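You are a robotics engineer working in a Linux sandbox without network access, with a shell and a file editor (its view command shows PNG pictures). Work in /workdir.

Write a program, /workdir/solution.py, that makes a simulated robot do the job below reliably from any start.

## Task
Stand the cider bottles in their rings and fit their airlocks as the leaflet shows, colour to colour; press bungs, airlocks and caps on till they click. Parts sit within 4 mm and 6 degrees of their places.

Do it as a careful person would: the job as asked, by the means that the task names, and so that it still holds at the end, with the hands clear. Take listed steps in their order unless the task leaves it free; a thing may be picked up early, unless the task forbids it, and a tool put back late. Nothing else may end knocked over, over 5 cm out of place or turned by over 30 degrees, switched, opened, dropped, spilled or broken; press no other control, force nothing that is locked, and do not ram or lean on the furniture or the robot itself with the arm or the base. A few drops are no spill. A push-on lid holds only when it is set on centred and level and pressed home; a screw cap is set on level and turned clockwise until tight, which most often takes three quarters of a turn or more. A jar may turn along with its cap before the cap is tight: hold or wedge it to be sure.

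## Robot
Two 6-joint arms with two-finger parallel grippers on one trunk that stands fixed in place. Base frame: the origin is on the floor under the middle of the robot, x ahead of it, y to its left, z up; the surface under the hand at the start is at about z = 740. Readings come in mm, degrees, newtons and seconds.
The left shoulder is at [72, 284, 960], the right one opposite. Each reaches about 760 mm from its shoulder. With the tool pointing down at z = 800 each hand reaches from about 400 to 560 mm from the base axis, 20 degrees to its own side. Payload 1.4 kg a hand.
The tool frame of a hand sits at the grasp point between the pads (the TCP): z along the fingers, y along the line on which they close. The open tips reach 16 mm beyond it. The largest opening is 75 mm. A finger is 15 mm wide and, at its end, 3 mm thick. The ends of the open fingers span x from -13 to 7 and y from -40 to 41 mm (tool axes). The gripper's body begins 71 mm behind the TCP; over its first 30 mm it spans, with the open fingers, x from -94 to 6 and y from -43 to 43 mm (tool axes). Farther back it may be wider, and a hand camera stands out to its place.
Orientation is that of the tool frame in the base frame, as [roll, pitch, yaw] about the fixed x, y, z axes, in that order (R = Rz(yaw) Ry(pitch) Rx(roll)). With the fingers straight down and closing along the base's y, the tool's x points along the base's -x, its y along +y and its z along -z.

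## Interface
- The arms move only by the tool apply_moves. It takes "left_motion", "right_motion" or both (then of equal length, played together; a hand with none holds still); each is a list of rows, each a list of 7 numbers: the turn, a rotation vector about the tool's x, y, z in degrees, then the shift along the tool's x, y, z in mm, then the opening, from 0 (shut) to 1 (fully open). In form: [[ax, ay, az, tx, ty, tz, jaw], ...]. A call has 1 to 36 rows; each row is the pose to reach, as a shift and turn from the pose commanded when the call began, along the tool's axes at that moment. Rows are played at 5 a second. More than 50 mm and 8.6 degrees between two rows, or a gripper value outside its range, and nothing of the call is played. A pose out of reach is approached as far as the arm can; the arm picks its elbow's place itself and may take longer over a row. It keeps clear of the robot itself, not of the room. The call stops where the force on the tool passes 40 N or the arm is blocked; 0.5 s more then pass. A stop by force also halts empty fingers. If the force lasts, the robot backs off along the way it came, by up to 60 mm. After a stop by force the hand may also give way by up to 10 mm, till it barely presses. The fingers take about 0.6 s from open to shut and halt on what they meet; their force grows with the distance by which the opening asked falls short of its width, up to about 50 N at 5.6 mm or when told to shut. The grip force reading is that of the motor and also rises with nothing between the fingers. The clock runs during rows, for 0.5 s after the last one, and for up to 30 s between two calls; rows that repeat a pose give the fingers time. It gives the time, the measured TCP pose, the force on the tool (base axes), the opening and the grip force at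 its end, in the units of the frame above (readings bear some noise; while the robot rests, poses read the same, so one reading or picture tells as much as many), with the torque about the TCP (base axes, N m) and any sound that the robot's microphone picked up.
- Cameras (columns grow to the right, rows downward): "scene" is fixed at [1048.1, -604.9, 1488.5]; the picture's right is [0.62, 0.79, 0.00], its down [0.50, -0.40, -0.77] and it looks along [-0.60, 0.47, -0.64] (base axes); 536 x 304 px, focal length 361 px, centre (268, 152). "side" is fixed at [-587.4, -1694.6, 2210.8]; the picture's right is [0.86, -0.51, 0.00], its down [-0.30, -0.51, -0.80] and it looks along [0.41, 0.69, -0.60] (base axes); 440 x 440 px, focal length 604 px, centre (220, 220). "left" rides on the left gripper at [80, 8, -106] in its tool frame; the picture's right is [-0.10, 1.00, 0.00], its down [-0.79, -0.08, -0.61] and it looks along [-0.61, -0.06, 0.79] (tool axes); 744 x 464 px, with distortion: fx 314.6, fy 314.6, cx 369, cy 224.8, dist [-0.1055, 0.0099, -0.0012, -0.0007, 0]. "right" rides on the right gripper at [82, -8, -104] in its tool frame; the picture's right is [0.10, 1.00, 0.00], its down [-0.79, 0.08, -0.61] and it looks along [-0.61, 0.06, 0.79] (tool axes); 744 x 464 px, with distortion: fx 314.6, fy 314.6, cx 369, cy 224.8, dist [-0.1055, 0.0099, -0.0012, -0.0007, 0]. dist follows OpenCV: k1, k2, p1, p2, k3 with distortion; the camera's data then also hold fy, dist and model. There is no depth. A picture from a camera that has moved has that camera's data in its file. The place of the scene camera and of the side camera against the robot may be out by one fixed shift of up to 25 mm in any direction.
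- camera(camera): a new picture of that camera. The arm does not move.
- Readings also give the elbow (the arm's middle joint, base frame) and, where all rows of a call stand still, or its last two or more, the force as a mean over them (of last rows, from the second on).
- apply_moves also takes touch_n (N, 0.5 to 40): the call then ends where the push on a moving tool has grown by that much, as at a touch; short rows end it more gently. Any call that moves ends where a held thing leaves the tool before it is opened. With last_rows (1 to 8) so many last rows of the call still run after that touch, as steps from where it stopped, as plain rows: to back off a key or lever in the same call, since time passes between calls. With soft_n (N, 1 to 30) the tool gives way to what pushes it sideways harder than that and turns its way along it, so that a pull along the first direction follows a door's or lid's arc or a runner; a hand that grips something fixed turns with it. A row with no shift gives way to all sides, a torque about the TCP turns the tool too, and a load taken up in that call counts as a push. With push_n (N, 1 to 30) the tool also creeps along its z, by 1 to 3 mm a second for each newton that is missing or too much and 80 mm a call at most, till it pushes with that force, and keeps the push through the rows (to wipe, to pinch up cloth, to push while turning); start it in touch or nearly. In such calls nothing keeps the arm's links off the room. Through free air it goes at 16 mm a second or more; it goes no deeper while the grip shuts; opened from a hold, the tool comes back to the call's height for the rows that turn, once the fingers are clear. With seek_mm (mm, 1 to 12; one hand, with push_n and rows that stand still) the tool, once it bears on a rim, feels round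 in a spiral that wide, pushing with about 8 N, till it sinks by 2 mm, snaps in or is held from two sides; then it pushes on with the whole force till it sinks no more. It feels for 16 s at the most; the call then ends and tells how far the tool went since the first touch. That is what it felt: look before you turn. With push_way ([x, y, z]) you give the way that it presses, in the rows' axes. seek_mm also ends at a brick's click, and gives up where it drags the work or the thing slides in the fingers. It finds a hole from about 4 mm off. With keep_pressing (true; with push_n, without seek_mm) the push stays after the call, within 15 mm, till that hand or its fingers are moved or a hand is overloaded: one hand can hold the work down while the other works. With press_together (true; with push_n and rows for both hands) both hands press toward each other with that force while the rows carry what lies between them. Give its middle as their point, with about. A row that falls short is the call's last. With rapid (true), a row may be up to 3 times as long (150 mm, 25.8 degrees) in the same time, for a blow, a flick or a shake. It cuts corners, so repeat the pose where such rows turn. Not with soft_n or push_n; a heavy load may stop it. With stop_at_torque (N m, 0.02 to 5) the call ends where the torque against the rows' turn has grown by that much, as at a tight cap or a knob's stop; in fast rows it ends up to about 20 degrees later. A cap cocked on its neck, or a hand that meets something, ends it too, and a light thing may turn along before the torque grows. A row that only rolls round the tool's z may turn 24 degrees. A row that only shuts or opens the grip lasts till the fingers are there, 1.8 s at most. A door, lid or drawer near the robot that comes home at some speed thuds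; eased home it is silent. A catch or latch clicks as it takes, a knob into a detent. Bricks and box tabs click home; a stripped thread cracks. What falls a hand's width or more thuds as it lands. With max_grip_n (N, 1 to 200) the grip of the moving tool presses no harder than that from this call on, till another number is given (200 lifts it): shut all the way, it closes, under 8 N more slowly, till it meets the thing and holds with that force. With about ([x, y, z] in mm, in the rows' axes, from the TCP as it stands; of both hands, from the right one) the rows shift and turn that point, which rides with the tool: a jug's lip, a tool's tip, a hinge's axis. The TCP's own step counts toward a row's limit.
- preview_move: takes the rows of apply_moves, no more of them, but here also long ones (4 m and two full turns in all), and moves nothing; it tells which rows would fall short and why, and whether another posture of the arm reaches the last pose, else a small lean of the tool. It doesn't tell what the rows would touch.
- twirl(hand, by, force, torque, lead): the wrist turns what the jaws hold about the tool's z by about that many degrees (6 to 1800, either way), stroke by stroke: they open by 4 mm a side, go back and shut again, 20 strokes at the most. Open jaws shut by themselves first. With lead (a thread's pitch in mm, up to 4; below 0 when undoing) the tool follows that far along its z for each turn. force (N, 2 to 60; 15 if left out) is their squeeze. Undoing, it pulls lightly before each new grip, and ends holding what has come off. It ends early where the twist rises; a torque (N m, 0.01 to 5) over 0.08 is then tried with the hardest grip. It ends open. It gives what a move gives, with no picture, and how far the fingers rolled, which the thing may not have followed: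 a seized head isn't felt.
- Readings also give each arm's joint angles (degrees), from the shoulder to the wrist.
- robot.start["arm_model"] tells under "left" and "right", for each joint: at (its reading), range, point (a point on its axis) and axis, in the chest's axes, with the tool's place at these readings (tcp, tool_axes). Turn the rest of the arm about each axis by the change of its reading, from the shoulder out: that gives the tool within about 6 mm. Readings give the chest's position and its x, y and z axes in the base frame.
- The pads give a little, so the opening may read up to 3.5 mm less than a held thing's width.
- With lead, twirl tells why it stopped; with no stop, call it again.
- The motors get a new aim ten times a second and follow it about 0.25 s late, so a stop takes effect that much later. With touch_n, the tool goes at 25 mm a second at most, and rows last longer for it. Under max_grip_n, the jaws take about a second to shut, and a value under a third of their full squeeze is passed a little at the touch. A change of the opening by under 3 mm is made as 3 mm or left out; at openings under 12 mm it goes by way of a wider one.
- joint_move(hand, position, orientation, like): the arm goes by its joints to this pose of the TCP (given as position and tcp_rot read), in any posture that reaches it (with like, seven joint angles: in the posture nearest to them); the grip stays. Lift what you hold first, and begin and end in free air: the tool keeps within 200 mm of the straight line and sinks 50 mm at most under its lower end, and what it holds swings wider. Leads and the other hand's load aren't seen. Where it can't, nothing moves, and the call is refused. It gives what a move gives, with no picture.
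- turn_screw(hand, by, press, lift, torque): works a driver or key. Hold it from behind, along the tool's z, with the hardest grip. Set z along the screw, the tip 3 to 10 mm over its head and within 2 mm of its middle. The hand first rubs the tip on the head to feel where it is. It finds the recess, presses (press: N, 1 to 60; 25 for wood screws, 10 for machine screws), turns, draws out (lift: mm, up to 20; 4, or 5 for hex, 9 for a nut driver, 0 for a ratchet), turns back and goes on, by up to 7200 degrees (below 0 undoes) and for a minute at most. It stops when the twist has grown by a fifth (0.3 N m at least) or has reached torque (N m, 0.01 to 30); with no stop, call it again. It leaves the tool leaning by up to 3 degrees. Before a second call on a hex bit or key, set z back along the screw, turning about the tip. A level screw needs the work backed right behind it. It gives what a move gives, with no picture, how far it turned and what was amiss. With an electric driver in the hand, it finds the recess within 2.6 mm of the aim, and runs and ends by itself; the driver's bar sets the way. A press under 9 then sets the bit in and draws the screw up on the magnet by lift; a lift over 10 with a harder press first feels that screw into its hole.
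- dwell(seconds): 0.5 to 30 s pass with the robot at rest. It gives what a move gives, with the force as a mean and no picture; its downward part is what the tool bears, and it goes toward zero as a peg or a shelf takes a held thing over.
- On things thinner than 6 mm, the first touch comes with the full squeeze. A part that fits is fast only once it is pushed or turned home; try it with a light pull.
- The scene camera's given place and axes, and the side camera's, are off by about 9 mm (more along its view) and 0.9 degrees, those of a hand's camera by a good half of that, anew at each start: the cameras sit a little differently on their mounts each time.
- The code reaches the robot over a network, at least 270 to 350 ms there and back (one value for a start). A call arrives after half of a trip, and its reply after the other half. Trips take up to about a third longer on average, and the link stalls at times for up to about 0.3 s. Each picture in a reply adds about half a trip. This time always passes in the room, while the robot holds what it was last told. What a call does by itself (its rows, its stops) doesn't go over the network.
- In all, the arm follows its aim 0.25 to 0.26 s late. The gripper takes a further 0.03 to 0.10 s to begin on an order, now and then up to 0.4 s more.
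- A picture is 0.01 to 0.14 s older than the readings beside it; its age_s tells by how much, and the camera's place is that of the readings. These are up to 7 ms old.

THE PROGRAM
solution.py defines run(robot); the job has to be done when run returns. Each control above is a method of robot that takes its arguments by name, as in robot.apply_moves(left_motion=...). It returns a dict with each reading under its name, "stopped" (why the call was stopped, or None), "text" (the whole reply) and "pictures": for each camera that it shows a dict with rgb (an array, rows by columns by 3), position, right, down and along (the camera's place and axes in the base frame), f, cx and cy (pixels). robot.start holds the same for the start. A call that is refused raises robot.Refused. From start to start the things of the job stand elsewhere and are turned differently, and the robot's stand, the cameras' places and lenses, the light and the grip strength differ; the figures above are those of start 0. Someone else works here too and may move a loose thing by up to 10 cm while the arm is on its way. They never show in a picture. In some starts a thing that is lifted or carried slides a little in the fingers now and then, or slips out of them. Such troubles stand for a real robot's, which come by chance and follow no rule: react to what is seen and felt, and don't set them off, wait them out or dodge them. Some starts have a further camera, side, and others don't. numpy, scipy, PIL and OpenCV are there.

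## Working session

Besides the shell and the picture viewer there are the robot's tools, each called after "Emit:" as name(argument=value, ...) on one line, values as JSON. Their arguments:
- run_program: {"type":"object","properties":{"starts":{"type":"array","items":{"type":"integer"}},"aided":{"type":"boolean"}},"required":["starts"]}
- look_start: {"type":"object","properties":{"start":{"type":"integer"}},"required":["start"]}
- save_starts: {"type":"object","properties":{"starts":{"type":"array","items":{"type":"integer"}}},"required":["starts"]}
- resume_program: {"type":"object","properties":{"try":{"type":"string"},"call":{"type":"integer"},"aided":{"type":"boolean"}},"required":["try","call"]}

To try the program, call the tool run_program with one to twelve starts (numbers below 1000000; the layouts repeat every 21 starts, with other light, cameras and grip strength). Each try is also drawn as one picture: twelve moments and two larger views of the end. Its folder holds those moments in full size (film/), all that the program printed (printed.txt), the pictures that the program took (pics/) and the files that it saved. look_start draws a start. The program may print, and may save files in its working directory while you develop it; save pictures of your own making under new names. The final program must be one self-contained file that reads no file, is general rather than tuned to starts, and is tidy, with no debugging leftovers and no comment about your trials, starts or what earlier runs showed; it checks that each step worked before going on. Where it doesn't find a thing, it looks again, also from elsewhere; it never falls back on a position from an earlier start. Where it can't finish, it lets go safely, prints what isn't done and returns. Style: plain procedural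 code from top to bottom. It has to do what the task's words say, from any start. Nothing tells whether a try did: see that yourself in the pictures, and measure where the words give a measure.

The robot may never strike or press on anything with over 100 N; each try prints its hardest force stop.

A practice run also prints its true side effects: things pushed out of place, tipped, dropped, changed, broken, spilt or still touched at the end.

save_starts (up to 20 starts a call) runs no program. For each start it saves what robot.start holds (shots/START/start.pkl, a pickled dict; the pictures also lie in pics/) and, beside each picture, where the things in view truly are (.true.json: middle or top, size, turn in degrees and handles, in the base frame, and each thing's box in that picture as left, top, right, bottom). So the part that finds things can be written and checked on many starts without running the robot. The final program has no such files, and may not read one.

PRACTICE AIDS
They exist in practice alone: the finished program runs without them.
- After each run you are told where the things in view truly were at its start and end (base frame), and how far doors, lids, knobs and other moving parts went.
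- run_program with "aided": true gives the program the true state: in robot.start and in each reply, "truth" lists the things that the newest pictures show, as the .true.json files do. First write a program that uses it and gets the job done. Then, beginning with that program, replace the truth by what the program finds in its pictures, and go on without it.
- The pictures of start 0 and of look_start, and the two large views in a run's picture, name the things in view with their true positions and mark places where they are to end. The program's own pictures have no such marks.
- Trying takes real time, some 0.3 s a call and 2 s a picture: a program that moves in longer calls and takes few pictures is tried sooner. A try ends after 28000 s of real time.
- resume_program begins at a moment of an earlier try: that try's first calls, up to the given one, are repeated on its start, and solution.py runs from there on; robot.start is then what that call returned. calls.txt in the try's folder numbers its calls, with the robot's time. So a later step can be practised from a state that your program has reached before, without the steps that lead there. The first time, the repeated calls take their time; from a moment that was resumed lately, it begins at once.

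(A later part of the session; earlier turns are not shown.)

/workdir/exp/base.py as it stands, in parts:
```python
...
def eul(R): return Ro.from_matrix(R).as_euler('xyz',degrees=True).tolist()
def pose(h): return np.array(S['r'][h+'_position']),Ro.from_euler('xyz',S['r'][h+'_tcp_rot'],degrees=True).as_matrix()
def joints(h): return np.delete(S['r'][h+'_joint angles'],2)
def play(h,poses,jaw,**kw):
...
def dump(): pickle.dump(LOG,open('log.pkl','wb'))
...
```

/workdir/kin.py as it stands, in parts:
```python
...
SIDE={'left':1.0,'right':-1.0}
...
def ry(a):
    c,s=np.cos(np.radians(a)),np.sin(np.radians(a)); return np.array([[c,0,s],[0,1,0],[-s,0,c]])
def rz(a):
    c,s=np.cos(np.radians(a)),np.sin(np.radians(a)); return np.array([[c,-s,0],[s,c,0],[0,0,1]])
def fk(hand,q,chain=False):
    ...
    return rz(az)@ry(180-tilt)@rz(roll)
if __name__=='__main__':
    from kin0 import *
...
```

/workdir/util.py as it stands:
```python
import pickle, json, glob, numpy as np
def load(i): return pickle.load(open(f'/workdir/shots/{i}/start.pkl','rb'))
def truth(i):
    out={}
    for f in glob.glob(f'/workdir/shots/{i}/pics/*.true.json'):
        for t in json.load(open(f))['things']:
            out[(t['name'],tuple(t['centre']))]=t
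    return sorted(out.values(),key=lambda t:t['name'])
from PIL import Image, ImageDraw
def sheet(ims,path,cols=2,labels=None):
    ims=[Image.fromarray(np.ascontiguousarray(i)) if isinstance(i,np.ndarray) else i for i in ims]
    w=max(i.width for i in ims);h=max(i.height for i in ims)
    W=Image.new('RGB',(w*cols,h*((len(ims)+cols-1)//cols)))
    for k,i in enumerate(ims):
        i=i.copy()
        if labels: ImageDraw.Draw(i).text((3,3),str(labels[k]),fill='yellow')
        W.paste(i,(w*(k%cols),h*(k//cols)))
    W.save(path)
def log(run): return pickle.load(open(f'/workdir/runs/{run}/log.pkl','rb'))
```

View /workdir/view/a.png

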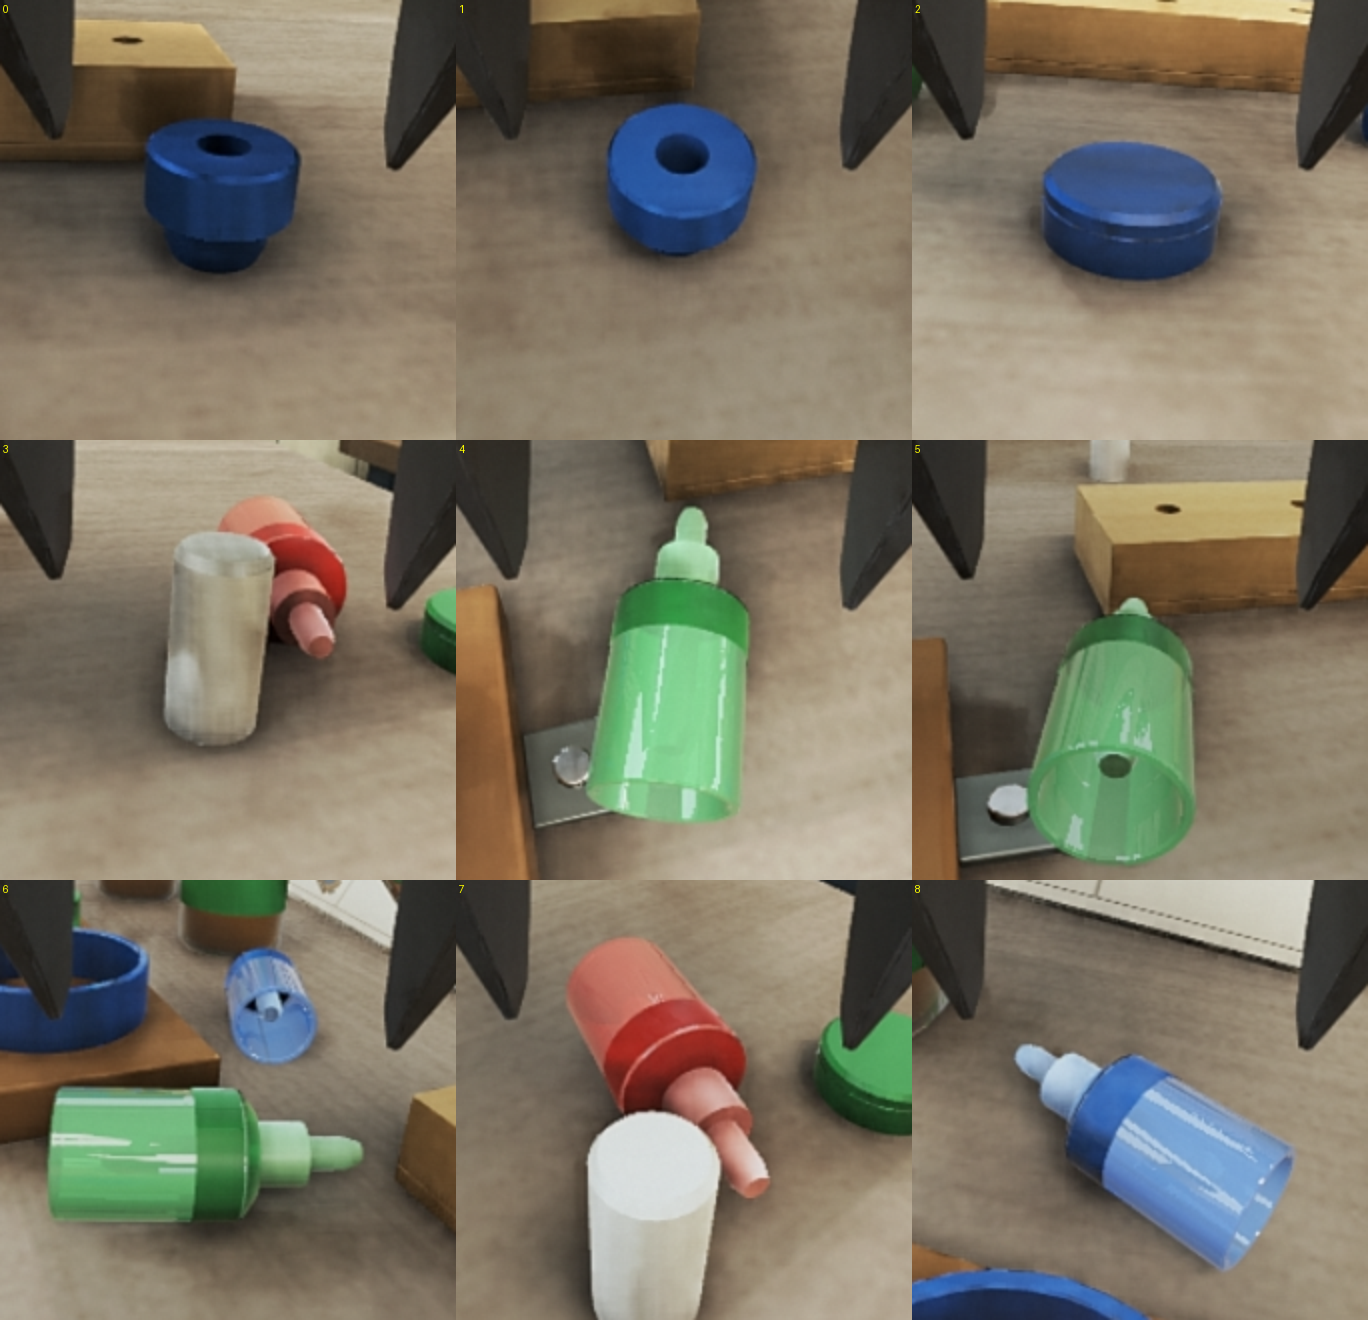

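View /workdir/view/b.png

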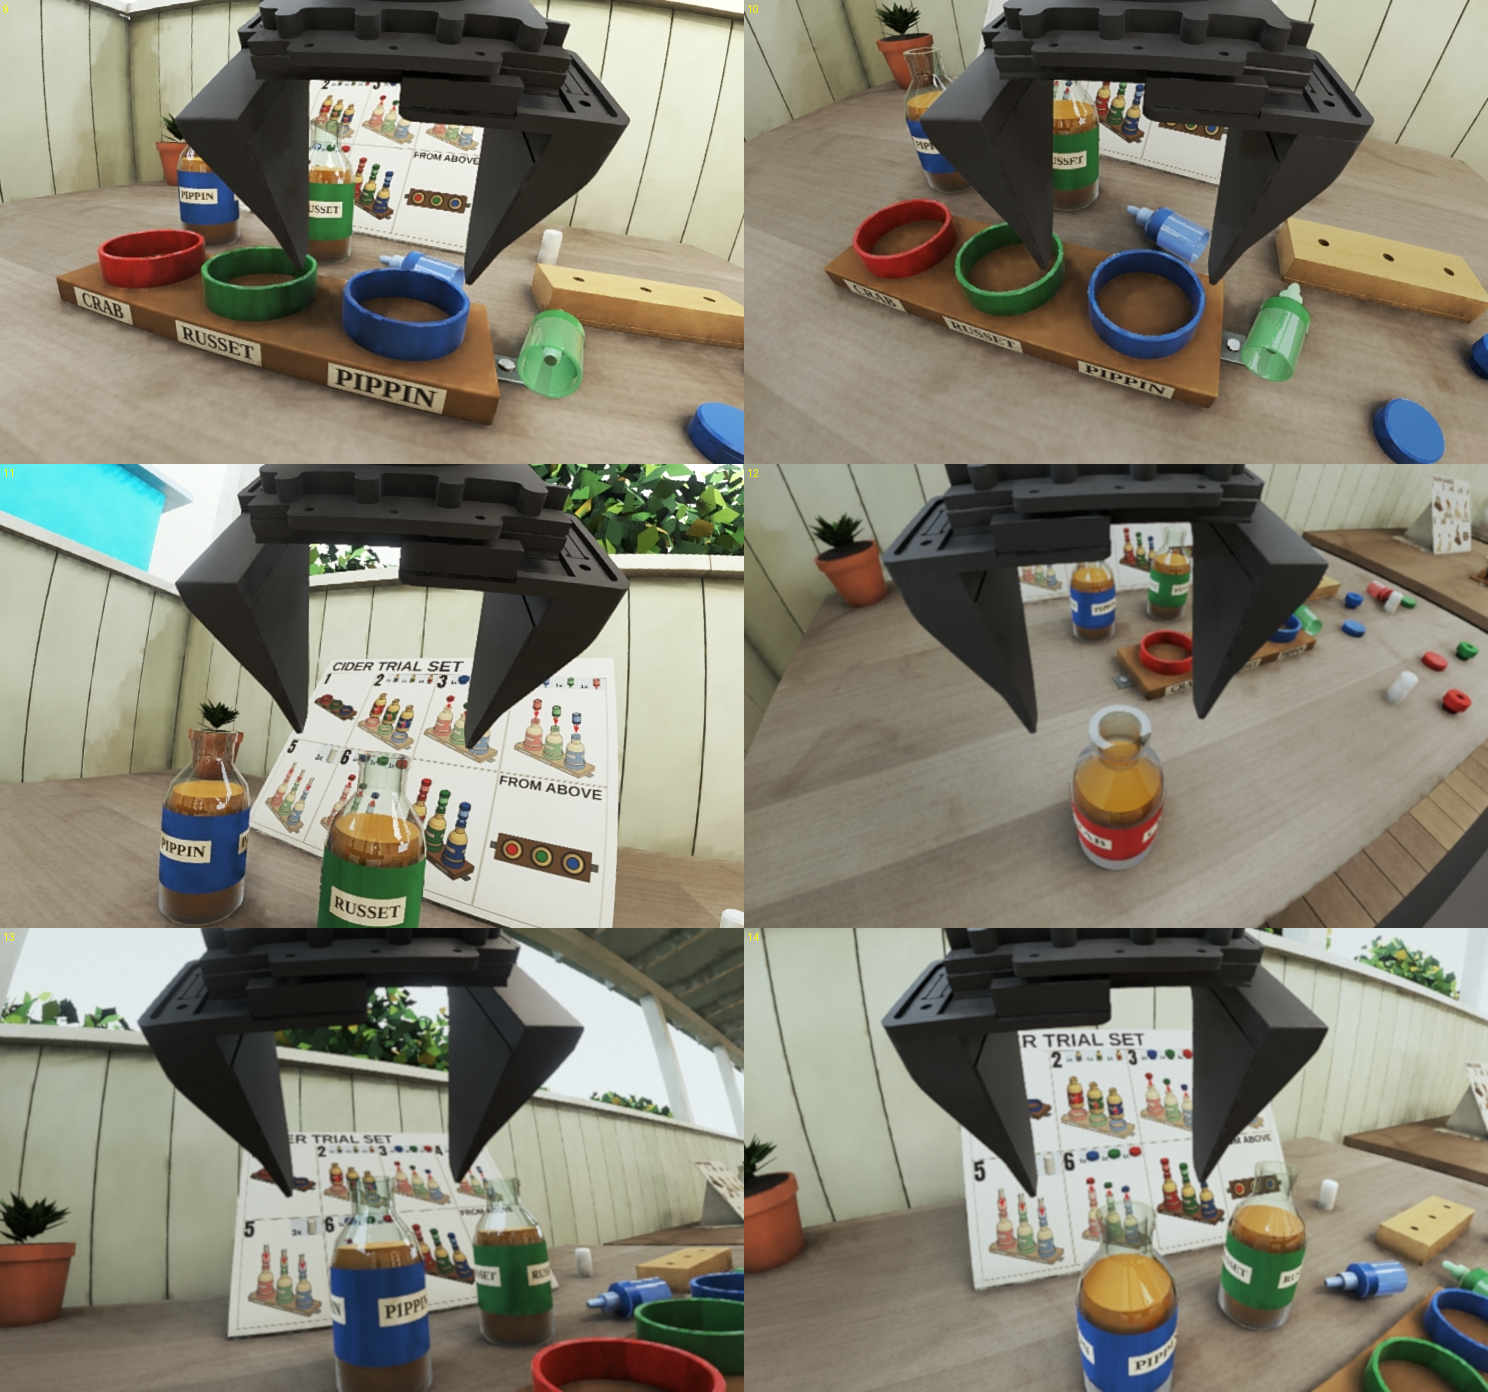

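```bash
cd /workdir; cat > vis0.py <<'E'
import numpy as np, cv2
from scipy.spatial.transform import Rotation as Ro
from scipy.optimize import least_squares
from util import *
from kin import *
def cam_of(pic): return np.array(pic['position'],float),Ro.from_matrix(np.array([pic['right'],pic['down'],pic['along']]).T).as_matrix()
def proj(pic,C,R,P):
    X=(np.asarray(P,float)-C)@R
    z=np.maximum(X[...,2],1e-3); x=X[...,0]/z; y=X[...,1]/z
    k1,k2,p1,p2,k3=pic.get('dist',[0]*5); r2=np.minimum(x*x+y*y,4)
    g=1+k1*r2+k2*r2*r2+k3*r2**3
    u=x*g+2*p1*x*y+p2*(r2+2*x*x); v=y*g+p1*(r2+2*y*y)+2*p2*x*y
    return np.stack([pic['f']*u+pic['cx'],pic.get('fy',pic['f'])*v+pic['cy']],-1)
def rays(pic,R,uv):
    K=np.array([[pic['f'],0,pic['cx']],[0,pic.get('fy',pic['f']),pic['cy']],[0,0,1]])
    n=cv2.undistortPointsIter(np.asarray(uv,float).reshape(-1,1,2),K,np.array(pic.get('dist',[0]*5),float),None,None,(3,30,1e-7)).reshape(-1,2)
    d=np.c_[n,np.ones(len(n))]@R.T
    return d/np.linalg.norm(d,axis=1,keepdims=True)
def masks(rgb):
    f=cv2.GaussianBlur(rgb.astype(np.float32),(0,0),0.8)+6
    r,g,b=f[...,0],f[...,1],f[...,2]; m=f.max(2)
    return {'red':((r-np.maximum(g,b))/m>.36)&((g-b)/m<.16),'green':(g-np.maximum(r,b))/m>.16,'blue':((b-r)/m>.28)&(b>g)}
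def blobs(rgb):
    out=[]
    for c,m in masks(rgb).items():
        n,lab,st,cen=cv2.connectedComponentsWithStats(m.astype(np.uint8))
        out+=[(c,cen[i],st[i]) for i in range(1,n) if st[i,4]>40]
    return out
def frame(a):
    a=a/np.linalg.norm(a); u=np.cross(a,[0,0,1] if abs(a[2])<.9 else [0,1,0]); u/=np.linalg.norm(u); return u,np.cross(a,u),a
def outline(pic,C,R,pos,axis,pieces,n=40):
    u,v,a=frame(np.asarray(axis,float)); th=np.linspace(0,2*np.pi,n,endpoint=False)
    ring=np.cos(th)[:,None]*u+np.sin(th)[:,None]*v
    H=[]
    for pc in pieces:
        P=np.concatenate([pos+a*z+r*ring for z,r in pc]); X=(P-C)@R
        if X[:,2].min()<10: return np.zeros((0,3)),np.zeros((0,2))
        xy=(X[:,:2]/X[:,2:]*300).astype(np.float32); idx=cv2.convexHull(xy,returnPoints=False).ravel(); H.append((P[idx],xy[idx]))
    PP=[];NN=[]
    for i,(P,xy) in enumerate(H):
        Q=np.roll(P,-1,0); L=np.linalg.norm(np.roll(xy,-1,0)-xy,axis=1); s=np.r_[0,np.cumsum(L)]
        t=np.arange(0,s[-1],2.5); k=np.searchsorted(s,t,'right')-1
        p=P[k]+(Q[k]-P[k])*((t-s[k])/L[k])[:,None]; d=Q[k]-P[k]; d/=np.linalg.norm(d,axis=1,keepdims=True)
        X=(p-C)@R; w=X[:,:2]/X[:,2:]*300
        keep=np.array([all(j==i or cv2.pointPolygonTest(H[j][1],(float(x),float(y)),True)<-1.5 for j in range(len(H))) for x,y in w],bool)
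        tt=proj(pic,C,R,p+.1*d)-proj(pic,C,R,p); tt/=np.linalg.norm(tt,axis=1,keepdims=True)+1e-12
        PP.append(p[keep]); NN.append(np.c_[tt[:,1],-tt[:,0]][keep])
    return np.concatenate(PP),np.concatenate(NN)
def edges(img,mask,uv,nrm,span):
    s=np.arange(-span-3,span+3.01,.5)
    G=(uv[:,None]+s[None,:,None]*nrm[:,None]).astype(np.float32)
    prof=cv2.remap(img,G[...,0],G[...,1],cv2.INTER_LINEAR); m=cv2.remap(mask,G[...,0],G[...,1],cv2.INTER_LINEAR)
    off=np.full(len(uv),np.nan); h,w=mask.shape
    for i in range(len(uv)):
        if not(4<uv[i,0]<w-5 and 4<uv[i,1]<h-5): continue
        k=np.flatnonzero((m[i,6:-7]>=.5)&(m[i,7:-6]<.5))+6
        if not len(k): continue
        k=k[np.argmin(abs(s[k]))]
        a=prof[i,k-6:k-3].mean(0); b=prof[i,k+4:k+7].mean(0); d=a-b
        if d@d<400 or (b.max()<75 and b.max()-b.min()<14): continue
        t=np.clip((prof[i,k-4:k+5]-b)@d/(d@d),0,1)
        off[i]=s[k-4]-.25+.5*t.sum()
    return off
SH={'cap':[[(0,20),(12.5,20),(14,18.5)]],'bung':[[(12,17),(25,17),(26,16)],[(0,10),(3,11.5),(12,11.5)]]}
def solve_cam(pic,T,prior=1.):
    C0,R0=cam_of(pic); B=blobs(pic['rgb'])
    obj=[(t['name'].split()[0],t['name'].split()[-1],np.array(t['centre'][:2]+[740.])) for t in T if t['name'].split()[-1] in SH]
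    best=None
    for c,k,p in obj:
        pc=p+[0,0,7 if k=='cap' else 16]
        for bc,cen,st in B:
            if bc!=c: continue
            d1=rays(pic,R0,cen)[0]; d2=(pc-C0)/np.linalg.norm(pc-C0); v=np.cross(d1,d2)
            if np.linalg.norm(v)>.15 or d1@d2<0: continue
            for tw in np.radians([-4,-2,0,2,4]):
                R=Ro.from_rotvec(d2*tw).as_matrix()@Ro.from_rotvec(v).as_matrix()@R0
                e=np.array([min([np.linalg.norm(proj(pic,C0,R,p2+[0,0,7 if k2=='cap' else 16])-ce) for b2,ce,_ in B if b2==c2]+[12]) for c2,k2,p2 in obj])
                if best is None or e.sum()<best[0]: best=(e.sum(),R,e)
    if best is None or (best[2]<12).sum()<3: return None
    C,R=C0.copy(),best[1]; img=pic['rgb'].astype(np.float32); M={c:m.astype(np.float32) for c,m in masks(pic['rgb']).items()}
    for span in (12,8,4,2,2):
        P=[];N=[];U=[];I=[]
        for i,(c,k,p) in enumerate(obj):
            p3,n=outline(pic,C,R,p,[0,0,1],SH[k])
            if len(p3)<5: continue
            uv=proj(pic,C,R,p3); o=edges(img,M[c],uv,n,span); g=~np.isnan(o)
            if g.mean()>.6: P.append(p3[g]);N.append(n[g]);U.append((uv+o[:,None]*n)[g]);I.append(np.full(g.sum(),i))
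        if len(P)<3: return None
        P,N,U,I=map(np.concatenate,(P,N,U,I))
        f=lambda x:np.r_[((proj(pic,C+x[:3],Ro.from_rotvec(x[3:]/300).as_matrix()@R,P)-U)*N).sum(1),(C+x[:3]-C0)/10*prior]
        r=least_squares(f,np.zeros(6),loss='soft_l1',f_scale=span/4); C=C+r.x[:3]; R=Ro.from_rotvec(r.x[3:]/300).as_matrix()@R
    return C,R,P,N,U,I,r.fun[:-3],obj
if __name__=='__main__':
    np.set_printoptions(precision=1,suppress=True,linewidth=170)
    out={}
    for run in ('005_start0','005_start21','005_start42','005_start3'):
        L=log(run); T=truth(int(run.split('start')[1])%21); out[run]=[]
        for l in L:
            s=solve_cam(l['pic'],T)
            if s is None: continue
            C,R,P,N,U,I,res,obj=s; C0,R0=cam_of(l['pic']); h=l['hand']
            Rt=Ro.from_euler('xyz',l['r'][h+'_tcp_rot'],degrees=True).as_matrix()
            q=np.delete(l['r'][h+'_joint angles'],2)
            pic={k:v for k,v in l['pic'].items() if k!='rgb'}
            out[run].append(dict(h=h,q=q,r=l['r'],pic=pic,C=C,R=R,P=P,N=N,U=U,I=I,res=res,obj=obj))
            if run=='005_start21': print(h,q,len(set(I)),'dC',C-C0,'rot(world)',np.degrees(Ro.from_matrix(R@R0.T).as_rotvec()),'rms %.2f mean %.2f'%(res.std(),res.mean()))
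    pickle.dump(out,open('cams.pkl','wb'))
E
time python3 vis0.py
```

```text
right [ -2.1   5.2  91.6  79.6 111.5 -42.6] 6 dC [-4.7  7.3  1.1] rot(world) [-1.4 -0.8  0.5] rms 0.42 mean 0.11
right [  1.6  41.6  57.6  77.4 114.8 -39.1] 4 dC [-5.2  5.5  1.1] rot(world) [-1.  -0.8  0.5] rms 0.41 mean 0.29
right [-17.3  22.3  88.9  52.   69.8  18.7] 3 dC [ 1.8 -0.2  8. ] rot(world) [-0.8  0.7  0.6] rms 0.42 mean 0.15
right [-16.6 -16.9 123.5  59.3  81.2  74.6] 6 dC [2.1 2.5 0.1] rot(world) [-1.8 -0.2  0.2] rms 0.38 mean 0.12
right [-25.5   4.7  86.8  71.2  80.2   4.1] 3 dC [-1.3 -4.2  5.9] rot(world) [-0.6  0.1  0.8] rms 0.62 mean 0.22
right [ 34.1   5.2 105.6  77.1 122.9  96. ] 5 dC [ 2.8  6.8 -1.6] rot(world) [-1.3 -1.6  0.6] rms 0.28 mean 0.15
right [-17.4  -6.2 110.   59.2  74.   11.8] 5 dC [-1.9  4.   2.1] rot(world) [-1.7 -0.4  0. ] rms 0.38 mean 0.14
right [  0.9  32.7  67.6  71.8  87.3 -89. ] 3 dC [-10.4  -7.8   4.4] rot(world) [ 0.3 -1.5 -0.1] rms 0.33 mean 0.12
right [  2.2   3.2 104.1  63.8  88.9  66.8] 5 dC [-0.1  2.3 -1.2] rot(world) [-1.7 -1.1  0.3] rms 0.31 mean 0.14
right [ 40.   28.8  70.8  82.3 124.8  75.2] 5 dC [ 0.7  9.  -3.1] rot(world) [-1.5 -1.6  0.6] rms 0.27 mean 0.11
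right [-14.8 -10.5 119.   60.3  89.9 -90.3] 3 dC [-5.8  1.9  4.4] rot(world) [-1.1 -0.5  0.5] rms 0.39 mean 0.10
right [-2.9 31.  69.4 68.8 97.7 86.3] 6 dC [2.3 2.9 0.8] rot(world) [-1.6 -0.4  0.3] rms 0.33 mean 0.14
right [ 11.1  53.9  36.6  84.1 113.2 -94.3] 5 dC [-7.1  3.1  5.4] rot(world) [-1.2 -0.9  0.3] rms 0.47 mean 0.19
right [-15.6  -9.8 111.5  71.5  83.6 -70.2] 4 dC [-6.2  1.2  2.9] rot(world) [-1.1 -0.7  0.3] rms 0.36 mean 0.08
right [ 48.1   7.9 107.4  77.2 124.  -71.2] 4 dC [-1.9  3.5  5.7] rot(world) [-0.4 -1.1  0.6] rms 0.50 mean 0.16
right [ -0.6  -2.6 115.2  52.5 115.1  92.7] 4 dC [3.  3.3 1.6] rot(world) [-1.5 -0.4  0.1] rms 0.36 mean 0.02
right [-15.7   5.4  97.8  58.1  91.2  47.2] 4 dC [-2.7  1.4  2.1] rot(world) [-1.2 -0.7  0.3] rms 0.38 mean 0.13
right [ 26.5   4.9 102.1  71.2 107.7 -40.8] 3 dC [-10.5   5.4  -0.8] rot(world) [-1.2 -2.2  0.4] rms 0.52 mean 0.26
right [-23.5   1.6 107.4  53.1  59.6  62.2] 5 dC [-0.7  2.3 -0.1] rot(world) [-1.7 -0.4  0.1] rms 0.37 mean 0.23
right [-9.1 49.7 32.  83.5 89.4 92.5] 5 dC [1.8 1.3 1.8] rot(world) [-1.5 -0.3  0.2] rms 0.62 mean 0.29
right [ 10.2  13.1  95.8  61.2 100.9  34.9] 5 dC [0.2 6.6 0.6] rot(world) [-1.6 -0.8  0.2] rms 0.38 mean 0.09
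right [-11.1  -4.7 117.5  39.9  73.   11.1] 3 dC [-4.2 -0.1  7.4] rot(world) [-0.9 -0.3  0.5] rms 0.34 mean 0.09
left [ 32.9  -1.7 103.7  53.7  69.9 -43.8] 5 dC [ 5.4 13.3 -7.7] rot(world) [0.3 3.8 0.1] rms 0.28 mean 0.36
left [36.  21.4 80.2 37.3 66.2 56.7] 3 dC [-5.2  5.4 -0. ] rot(world) [1.3 2.6 0.4] rms 0.25 mean 0.11
left [ 51.3  52.   36.9  80.4  73.1 -11.8] 6 dC [ 4.4 13.2 -5.5] rot(world) [1.6 3.2 0.8] rms 0.33 mean 0.31
left [41.5 56.9 27.8 62.9 77.1 -2.3] 5 dC [ 3.1 13.9 -8.5] rot(world) [ 1.1  3.5 -0.2] rms 0.32 mean 0.35
left [40.5 53.7 20.8 74.2 82.9  6. ] 5 dC [ -2.4  14.2 -10. ] rot(world) [ 0.6  3.2 -0.2] rms 0.32 mean 0.24
left [ 36.2   6.5  92.5  37.4  81.  -95.7] 6 dC [ 10.9   8.2 -13.8] rot(world) [ 1.   3.5 -0.4] rms 0.28 mean 0.29
left [ 33.9  30.7  54.1  65.9  83.1 -97.6] 4 dC [ 13.    9.5 -13.7] rot(world) [ 0.7  3.9 -0. ] rms 0.38 mean 0.27
left [ 53.7  12.4  78.1  55.8 104.5  -7.3] 5 dC [ 7.1 14.3 -6.6] rot(world) [ 1.4  3.3 -0.4] rms 0.29 mean 0.21
left [ 40.  -13.5 100.   62.   75.8 -44.1] 6 dC [ 3.8 11.9 -8. ] rot(world) [ 0.9  3.4 -0.1] rms 0.45 mean 0.36
left [ 36.3  55.7  21.8  77.6  76.2 -51.2] 3 dC [  2.2  14.2 -18.5] rot(world) [ 1.3  4.7 -0.1] rms 0.28 mean 0.21
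left [ 36.4  57.6  24.9  78.1  73.1 -34.6] 3 dC [  1.5  17.3 -15.3] rot(world) [-0.   3.8  0.4] rms 0.21 mean 0.27
left [36.7 12.1 90.4 35.  56.6 54.2] 4 dC [-0.6  5.  -3.7] rot(world) [ 0.9  3.  -0.2] rms 0.27 mean 0.17
left [36.1 56.5 30.3 77.4 68.4 13.6] 5 dC [ 0.9 10.3 -2.9] rot(world) [0.6 3.6 0.3] rms 0.28 mean 0.21
left [ 27.6  15.6  77.   62.6  67.  -39.9] 5 dC [ 1.3 11.6 -9.5] rot(world) [-0.1  3.7  0.2] rms 0.37 mean 0.30
left [29.4 46.1 28.7 81.6 61.9 39.2] 3 dC [-6.1  6.7  2.3] rot(world) [0.7 2.7 0.7] rms 0.29 mean 0.15
left [ 25.4  24.7  76.7  58.6  62.3 -68.5] 5 dC [  4.2  10.6 -12.1] rot(world) [0.  3.8 0.1] rms 0.34 mean 0.40
left [ 52.6  16.4  78.1  54.5  91.4 -48.2] 6 dC [  8.5  12.4 -10.1] rot(world) [ 1.6  3.3 -0.2] rms 0.32 mean 0.29
left [54.3 22.6 76.1 48.6 67.   6.5] 5 dC [ 4.9 13.4 -5.5] rot(world) [1.9 3.2 0.1] rms 0.28 mean 0.22
left [ 32.1  -0.8  98.2  58.3  64.3 -69.8] 5 dC [  4.1  11.2 -13.9] rot(world) [0.3 3.5 0.1] rms 0.24 mean 0.30
left [ 52.8  13.3  81.6  55.2  94.7 -48.9] 5 dC [  5.3  14.  -10.4] rot(world) [ 1.4  3.  -0.1] rms 0.27 mean 0.24
left [48.3 16.4 81.9 57.2 82.9 63.6] 5 dC [ 0.8  6.1 -2.8] rot(world) [1.3 2.8 0.2] rms 0.30 mean 0.18
left [ 56.9  32.4  44.9  73.5 101.5  16.8] 6 dC [ 3.9 12.7 -6.9] rot(world) [ 1.5  3.  -0. ] rms 0.27 mean 0.21
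left [48.2 19.  73.4 58.7 83.5 37.7] 5 dC [-0.6  9.4 -4.8] rot(world) [1.3 2.9 0. ] rms 0.26 mean 0.19
left [33.   7.1 84.7 67.8 69.9  0.1] 5 dC [ 1.4  9.4 -1.6] rot(world) [0.3 3.5 0.3] rms 0.25 mean 0.26
real	0m29.239s
user	0m28.291s
sys	0m0.950s
```

```bash
cd /workdir; cat > an1.py <<'E'
from vis0 import *
np.set_printoptions(precision=2,suppress=True,linewidth=190)
D=pickle.load(open('cams.pkl','rb'))
def axes(h,q):
    s=SIDE[h]; p,R,ch=fk(h,q,True); y=rz(-s*q[0])@[0,1,0]
    R5=rz(-s*q[0])@ry(q[1]+q[2]+q[3])
    return [np.array([0,0,1.]),y,y,y,R5[:,0],R[:,2]],ch+[ch[-1]],p,R
def grav(h,q):
    A,ch,p,R=axes(h,q)
    ms=[(1.4,(ch[1]+ch[2])/2,1),(1.0,(ch[2]+ch[3])/2,2),(.45,ch[3],2),(.4,ch[4],3),(.9,ch[4]+R@[8,0,75],5)]
    return np.array([sum(np.cross(c-ch[j],[0,0,-9.81*m/1000])@A[j] for m,c,k in ms if k>=j) for j in range(6)])
def model(o,x):
    h,q=o['h'],o['q']; A,ch,p,R=axes(h,q); g=o.setdefault('g',grav(h,q))
    C0,R0=cam_of(o['pic']); Rt=R
    C=C0+Rt@x[6:9]; w=Rt@np.radians(x[9:12]); dq=np.radians(x[:6]+np.r_[0,x[12:17]]*g)
    Rc=Ro.from_rotvec(w).as_matrix()@R0
    for j in range(5,-1,-1):
        Rj=Ro.from_rotvec(A[j]*dq[j]).as_matrix(); C=ch[j]+Rj@(C-ch[j]); Rc=Rj@Rc
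    Rb=Ro.from_rotvec(np.radians([x[17],x[18],0])).as_matrix()
    return ch[0]+Rb@(C-ch[0])+x[19:22],Rb@Rc
import sys
for name,sig in (('off+cam',[3]*6+[4]*3+[.6]*3+[1e-4]*5+[1e-4]*5),('+grav',[3]*6+[4]*3+[.6]*3+[.3,.3,1,1,1]+[1e-4]*5),('+base',[3]*6+[4]*3+[.6]*3+[.3,.3,1,1,1]+[1,1,5,5,5])):
  print(name); sig=np.array(sig)
  for run,L in D.items():
    for h in SIDE:
        O=[o for o in L if o['h']==h]
        def f(x,pri=True):
            r=[]
            for o in O:
                C,R=model(o,x*sig); r.append((((proj(o['pic'],C,R,o['P'][::3])-o['U'][::3])*o['N'][::3]).sum(1)+.2))
            return np.r_[np.concatenate(r),x*3] if pri else np.concatenate(r)
        s=least_squares(f,np.zeros(22),loss='soft_l1'); x=s.x*sig
        print(run[4:],h[0],len(O),'rms %.2f'%f(s.x,0).std(),'own %.2f'%np.concatenate([o['res'] for o in O]).std(),x[:6],x[6:9],x[9:12],x[12:17] if name!='off+cam' else '',x[17:] if name=='+base' else '')
E
time python3 an1.py
```

```text
off+cam
start0 l 24 rms 1.44 own 0.31 [ 1.28  1.57 -0.49  2.32  1.47 -0.17] [ 5.92  6.9  -8.06] [ 0.23 -0.29 -0.08]  
start0 r 22 rms 0.92 own 0.32 [ 0.65  0.27  0.13 -0.52  1.36  0.15] [  0.16   2.14 -15.27] [ 0.3  -0.42 -0.04]  
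start21 l 24 rms 1.27 own 0.31 [ 1.17  1.42 -0.46  2.37  1.42  0.07] [ 6.59  4.02 -1.77] [ 0.49 -0.22 -0.07]  
start21 r 22 rms 0.85 own 0.41 [ 0.58  0.11  0.13 -0.51  1.43 -0.04] [ 1.68  4.88 -4.06] [ 0.16 -0.38 -0.07]  
start42 l 24 rms 1.03 own 0.36 [ 1.18  1.2  -0.24  2.39  1.32 -0.32] [-0.44  4.02 -8.25] [ 0.51  0.05 -0.08]  
start42 r 22 rms 0.88 own 0.39 [ 0.67  0.1   0.28 -0.56  1.31 -0.32] [ 4.98  3.87 -4.  ] [-0.13 -0.66 -0.07]  
start3 l 22 rms 1.10 own 0.26 [ 0.47  0.85 -0.01  0.84 -0.19  1.54] [ 1.22 -3.47 -2.53] [-0.83 -0.32  0.13]  
start3 r 26 rms 0.81 own 0.31 [ 0.39 -0.63  1.08 -1.09  1.34  2.14] [-3.48 -1.4   0.15] [ 0.06 -0.1   0.09]  
+grav
start0 l 24 rms 1.42 own 0.31 [ 1.2   1.42  0.04  2.11  1.39 -0.24] [ 5.97  7.46 -7.09] [ 0.28 -0.32 -0.08] [ 0.   -0.08  0.34 -0.05 -0.42] 
start0 r 22 rms 0.75 own 0.32 [ 0.54 -0.41 -1.73 -0.3   1.27  0.09] [ -0.35   2.42 -13.08] [ 0.3  -0.33 -0.04] [0.04 0.31 0.38 0.35 0.14] 
start21 l 24 rms 1.26 own 0.31 [ 1.15  1.35 -0.1   2.23  1.39  0.05] [ 6.51  4.09 -1.95] [ 0.49 -0.22 -0.07] [ 0.   -0.04  0.07 -0.08 -0.42] 
start21 r 22 rms 0.76 own 0.41 [ 0.5  -0.53 -1.05 -0.53  1.37 -0.07] [ 1.1   5.17 -3.09] [ 0.16 -0.29 -0.08] [0.04 0.23 0.22 0.11 0.24] 
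start42 l 24 rms 1.03 own 0.36 [ 1.16  1.14 -0.2   2.27  1.28 -0.32] [-0.7   3.95 -9.28] [ 0.5   0.07 -0.09] [ 0.01  0.02 -0.06 -0.21 -0.44] 
start42 r 22 rms 0.73 own 0.39 [ 0.59 -0.7  -1.7  -0.4   1.25 -0.36] [ 4.32  4.22 -1.92] [-0.11 -0.56 -0.06] [0.05 0.35 0.25 0.34 0.1 ] 
start3 l 22 rms 0.98 own 0.26 [ 0.45  0.24  0.02  0.8  -0.21  1.54] [ 0.37 -3.91  0.67] [-0.9  -0.19  0.13] [ 0.02 -0.02  0.68  0.24 -1.03] 
start3 r 26 rms 0.67 own 0.31 [ 0.4  -1.68  2.65 -1.64  1.33  2.16] [-4.6  -1.47 -0.02] [0.07 0.01 0.09] [ 0.07 -0.14  0.26 -0.1   0.04] 
+base
start0 l 24 rms 1.29 own 0.31 [ 0.31  0.63  0.17  2.78  1.35 -0.61] [ 8.08  4.77 -7.65] [ 0.12 -0.48 -0.1 ] [ 0.05 -0.06  0.33  0.48 -0.13] [-0.31 -0.37 13.42  1.65 -4.03]
start0 r 22 rms 0.56 own 0.32 [ 0.21 -0.13 -0.63 -0.55  1.46 -0.19] [ -1.5    2.15 -11.81] [ 0.28 -0.12 -0.06] [0.05 0.15 0.51 0.89 0.09] [-0.01 -0.65 -1.17  3.84  0.1 ]
start21 l 24 rms 1.13 own 0.31 [ 0.22  0.96 -0.25  2.86  1.36 -0.32] [ 7.79  1.58 -1.71] [ 0.33 -0.31 -0.08] [ 0.04 -0.01  0.1   0.49 -0.16] [-0.41 -0.4  12.95  3.03 -3.49]
start21 r 22 rms 0.61 own 0.41 [ 0.23 -0.35 -0.19 -0.57  1.5  -0.31] [ 0.23  4.95 -2.72] [ 0.13 -0.13 -0.08] [0.05 0.1  0.37 0.52 0.21] [ 0.03 -0.7  -0.81  2.61 -2.06]
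start42 l 24 rms 0.83 own 0.36 [ 0.1   1.04 -0.21  2.57  1.26 -0.75] [-0.14  0.96 -8.39] [ 0.29  0.07 -0.07] [ 0.04  0.04  0.1   0.53 -0.14] [-0.51 -0.41 14.1   5.48 -0.43]
start42 r 22 rms 0.60 own 0.39 [ 0.3  -0.32 -0.67 -0.6   1.45 -0.6 ] [ 3.41  3.94 -1.21] [-0.14 -0.38 -0.09] [0.05 0.18 0.35 0.69 0.16] [ 0.11 -0.57 -1.54  3.13 -0.21]
start3 l 22 rms 0.58 own 0.26 [ 0.03  0.6   1.57  0.38 -0.15  0.98] [-0.03 -3.49  0.17] [-0.74 -0.11  0.1 ] [ 0.04 -0.13  0.62  1.05 -0.17] [ 0.09 -1.6   1.74 -0.19 -0.63]
start3 r 26 rms 0.59 own 0.31 [ 0.37 -0.68  1.25 -1.2   1.3   2.17] [-5.02 -1.84 -0.85] [0.02 0.08 0.1 ] [ 0.06 -0.01  0.09  0.12  0.31] [ 0.01 -0.81 -1.51  0.53 -3.71]
real	2m4.504s
user	2m28.189s
sys	0m0.177s
```

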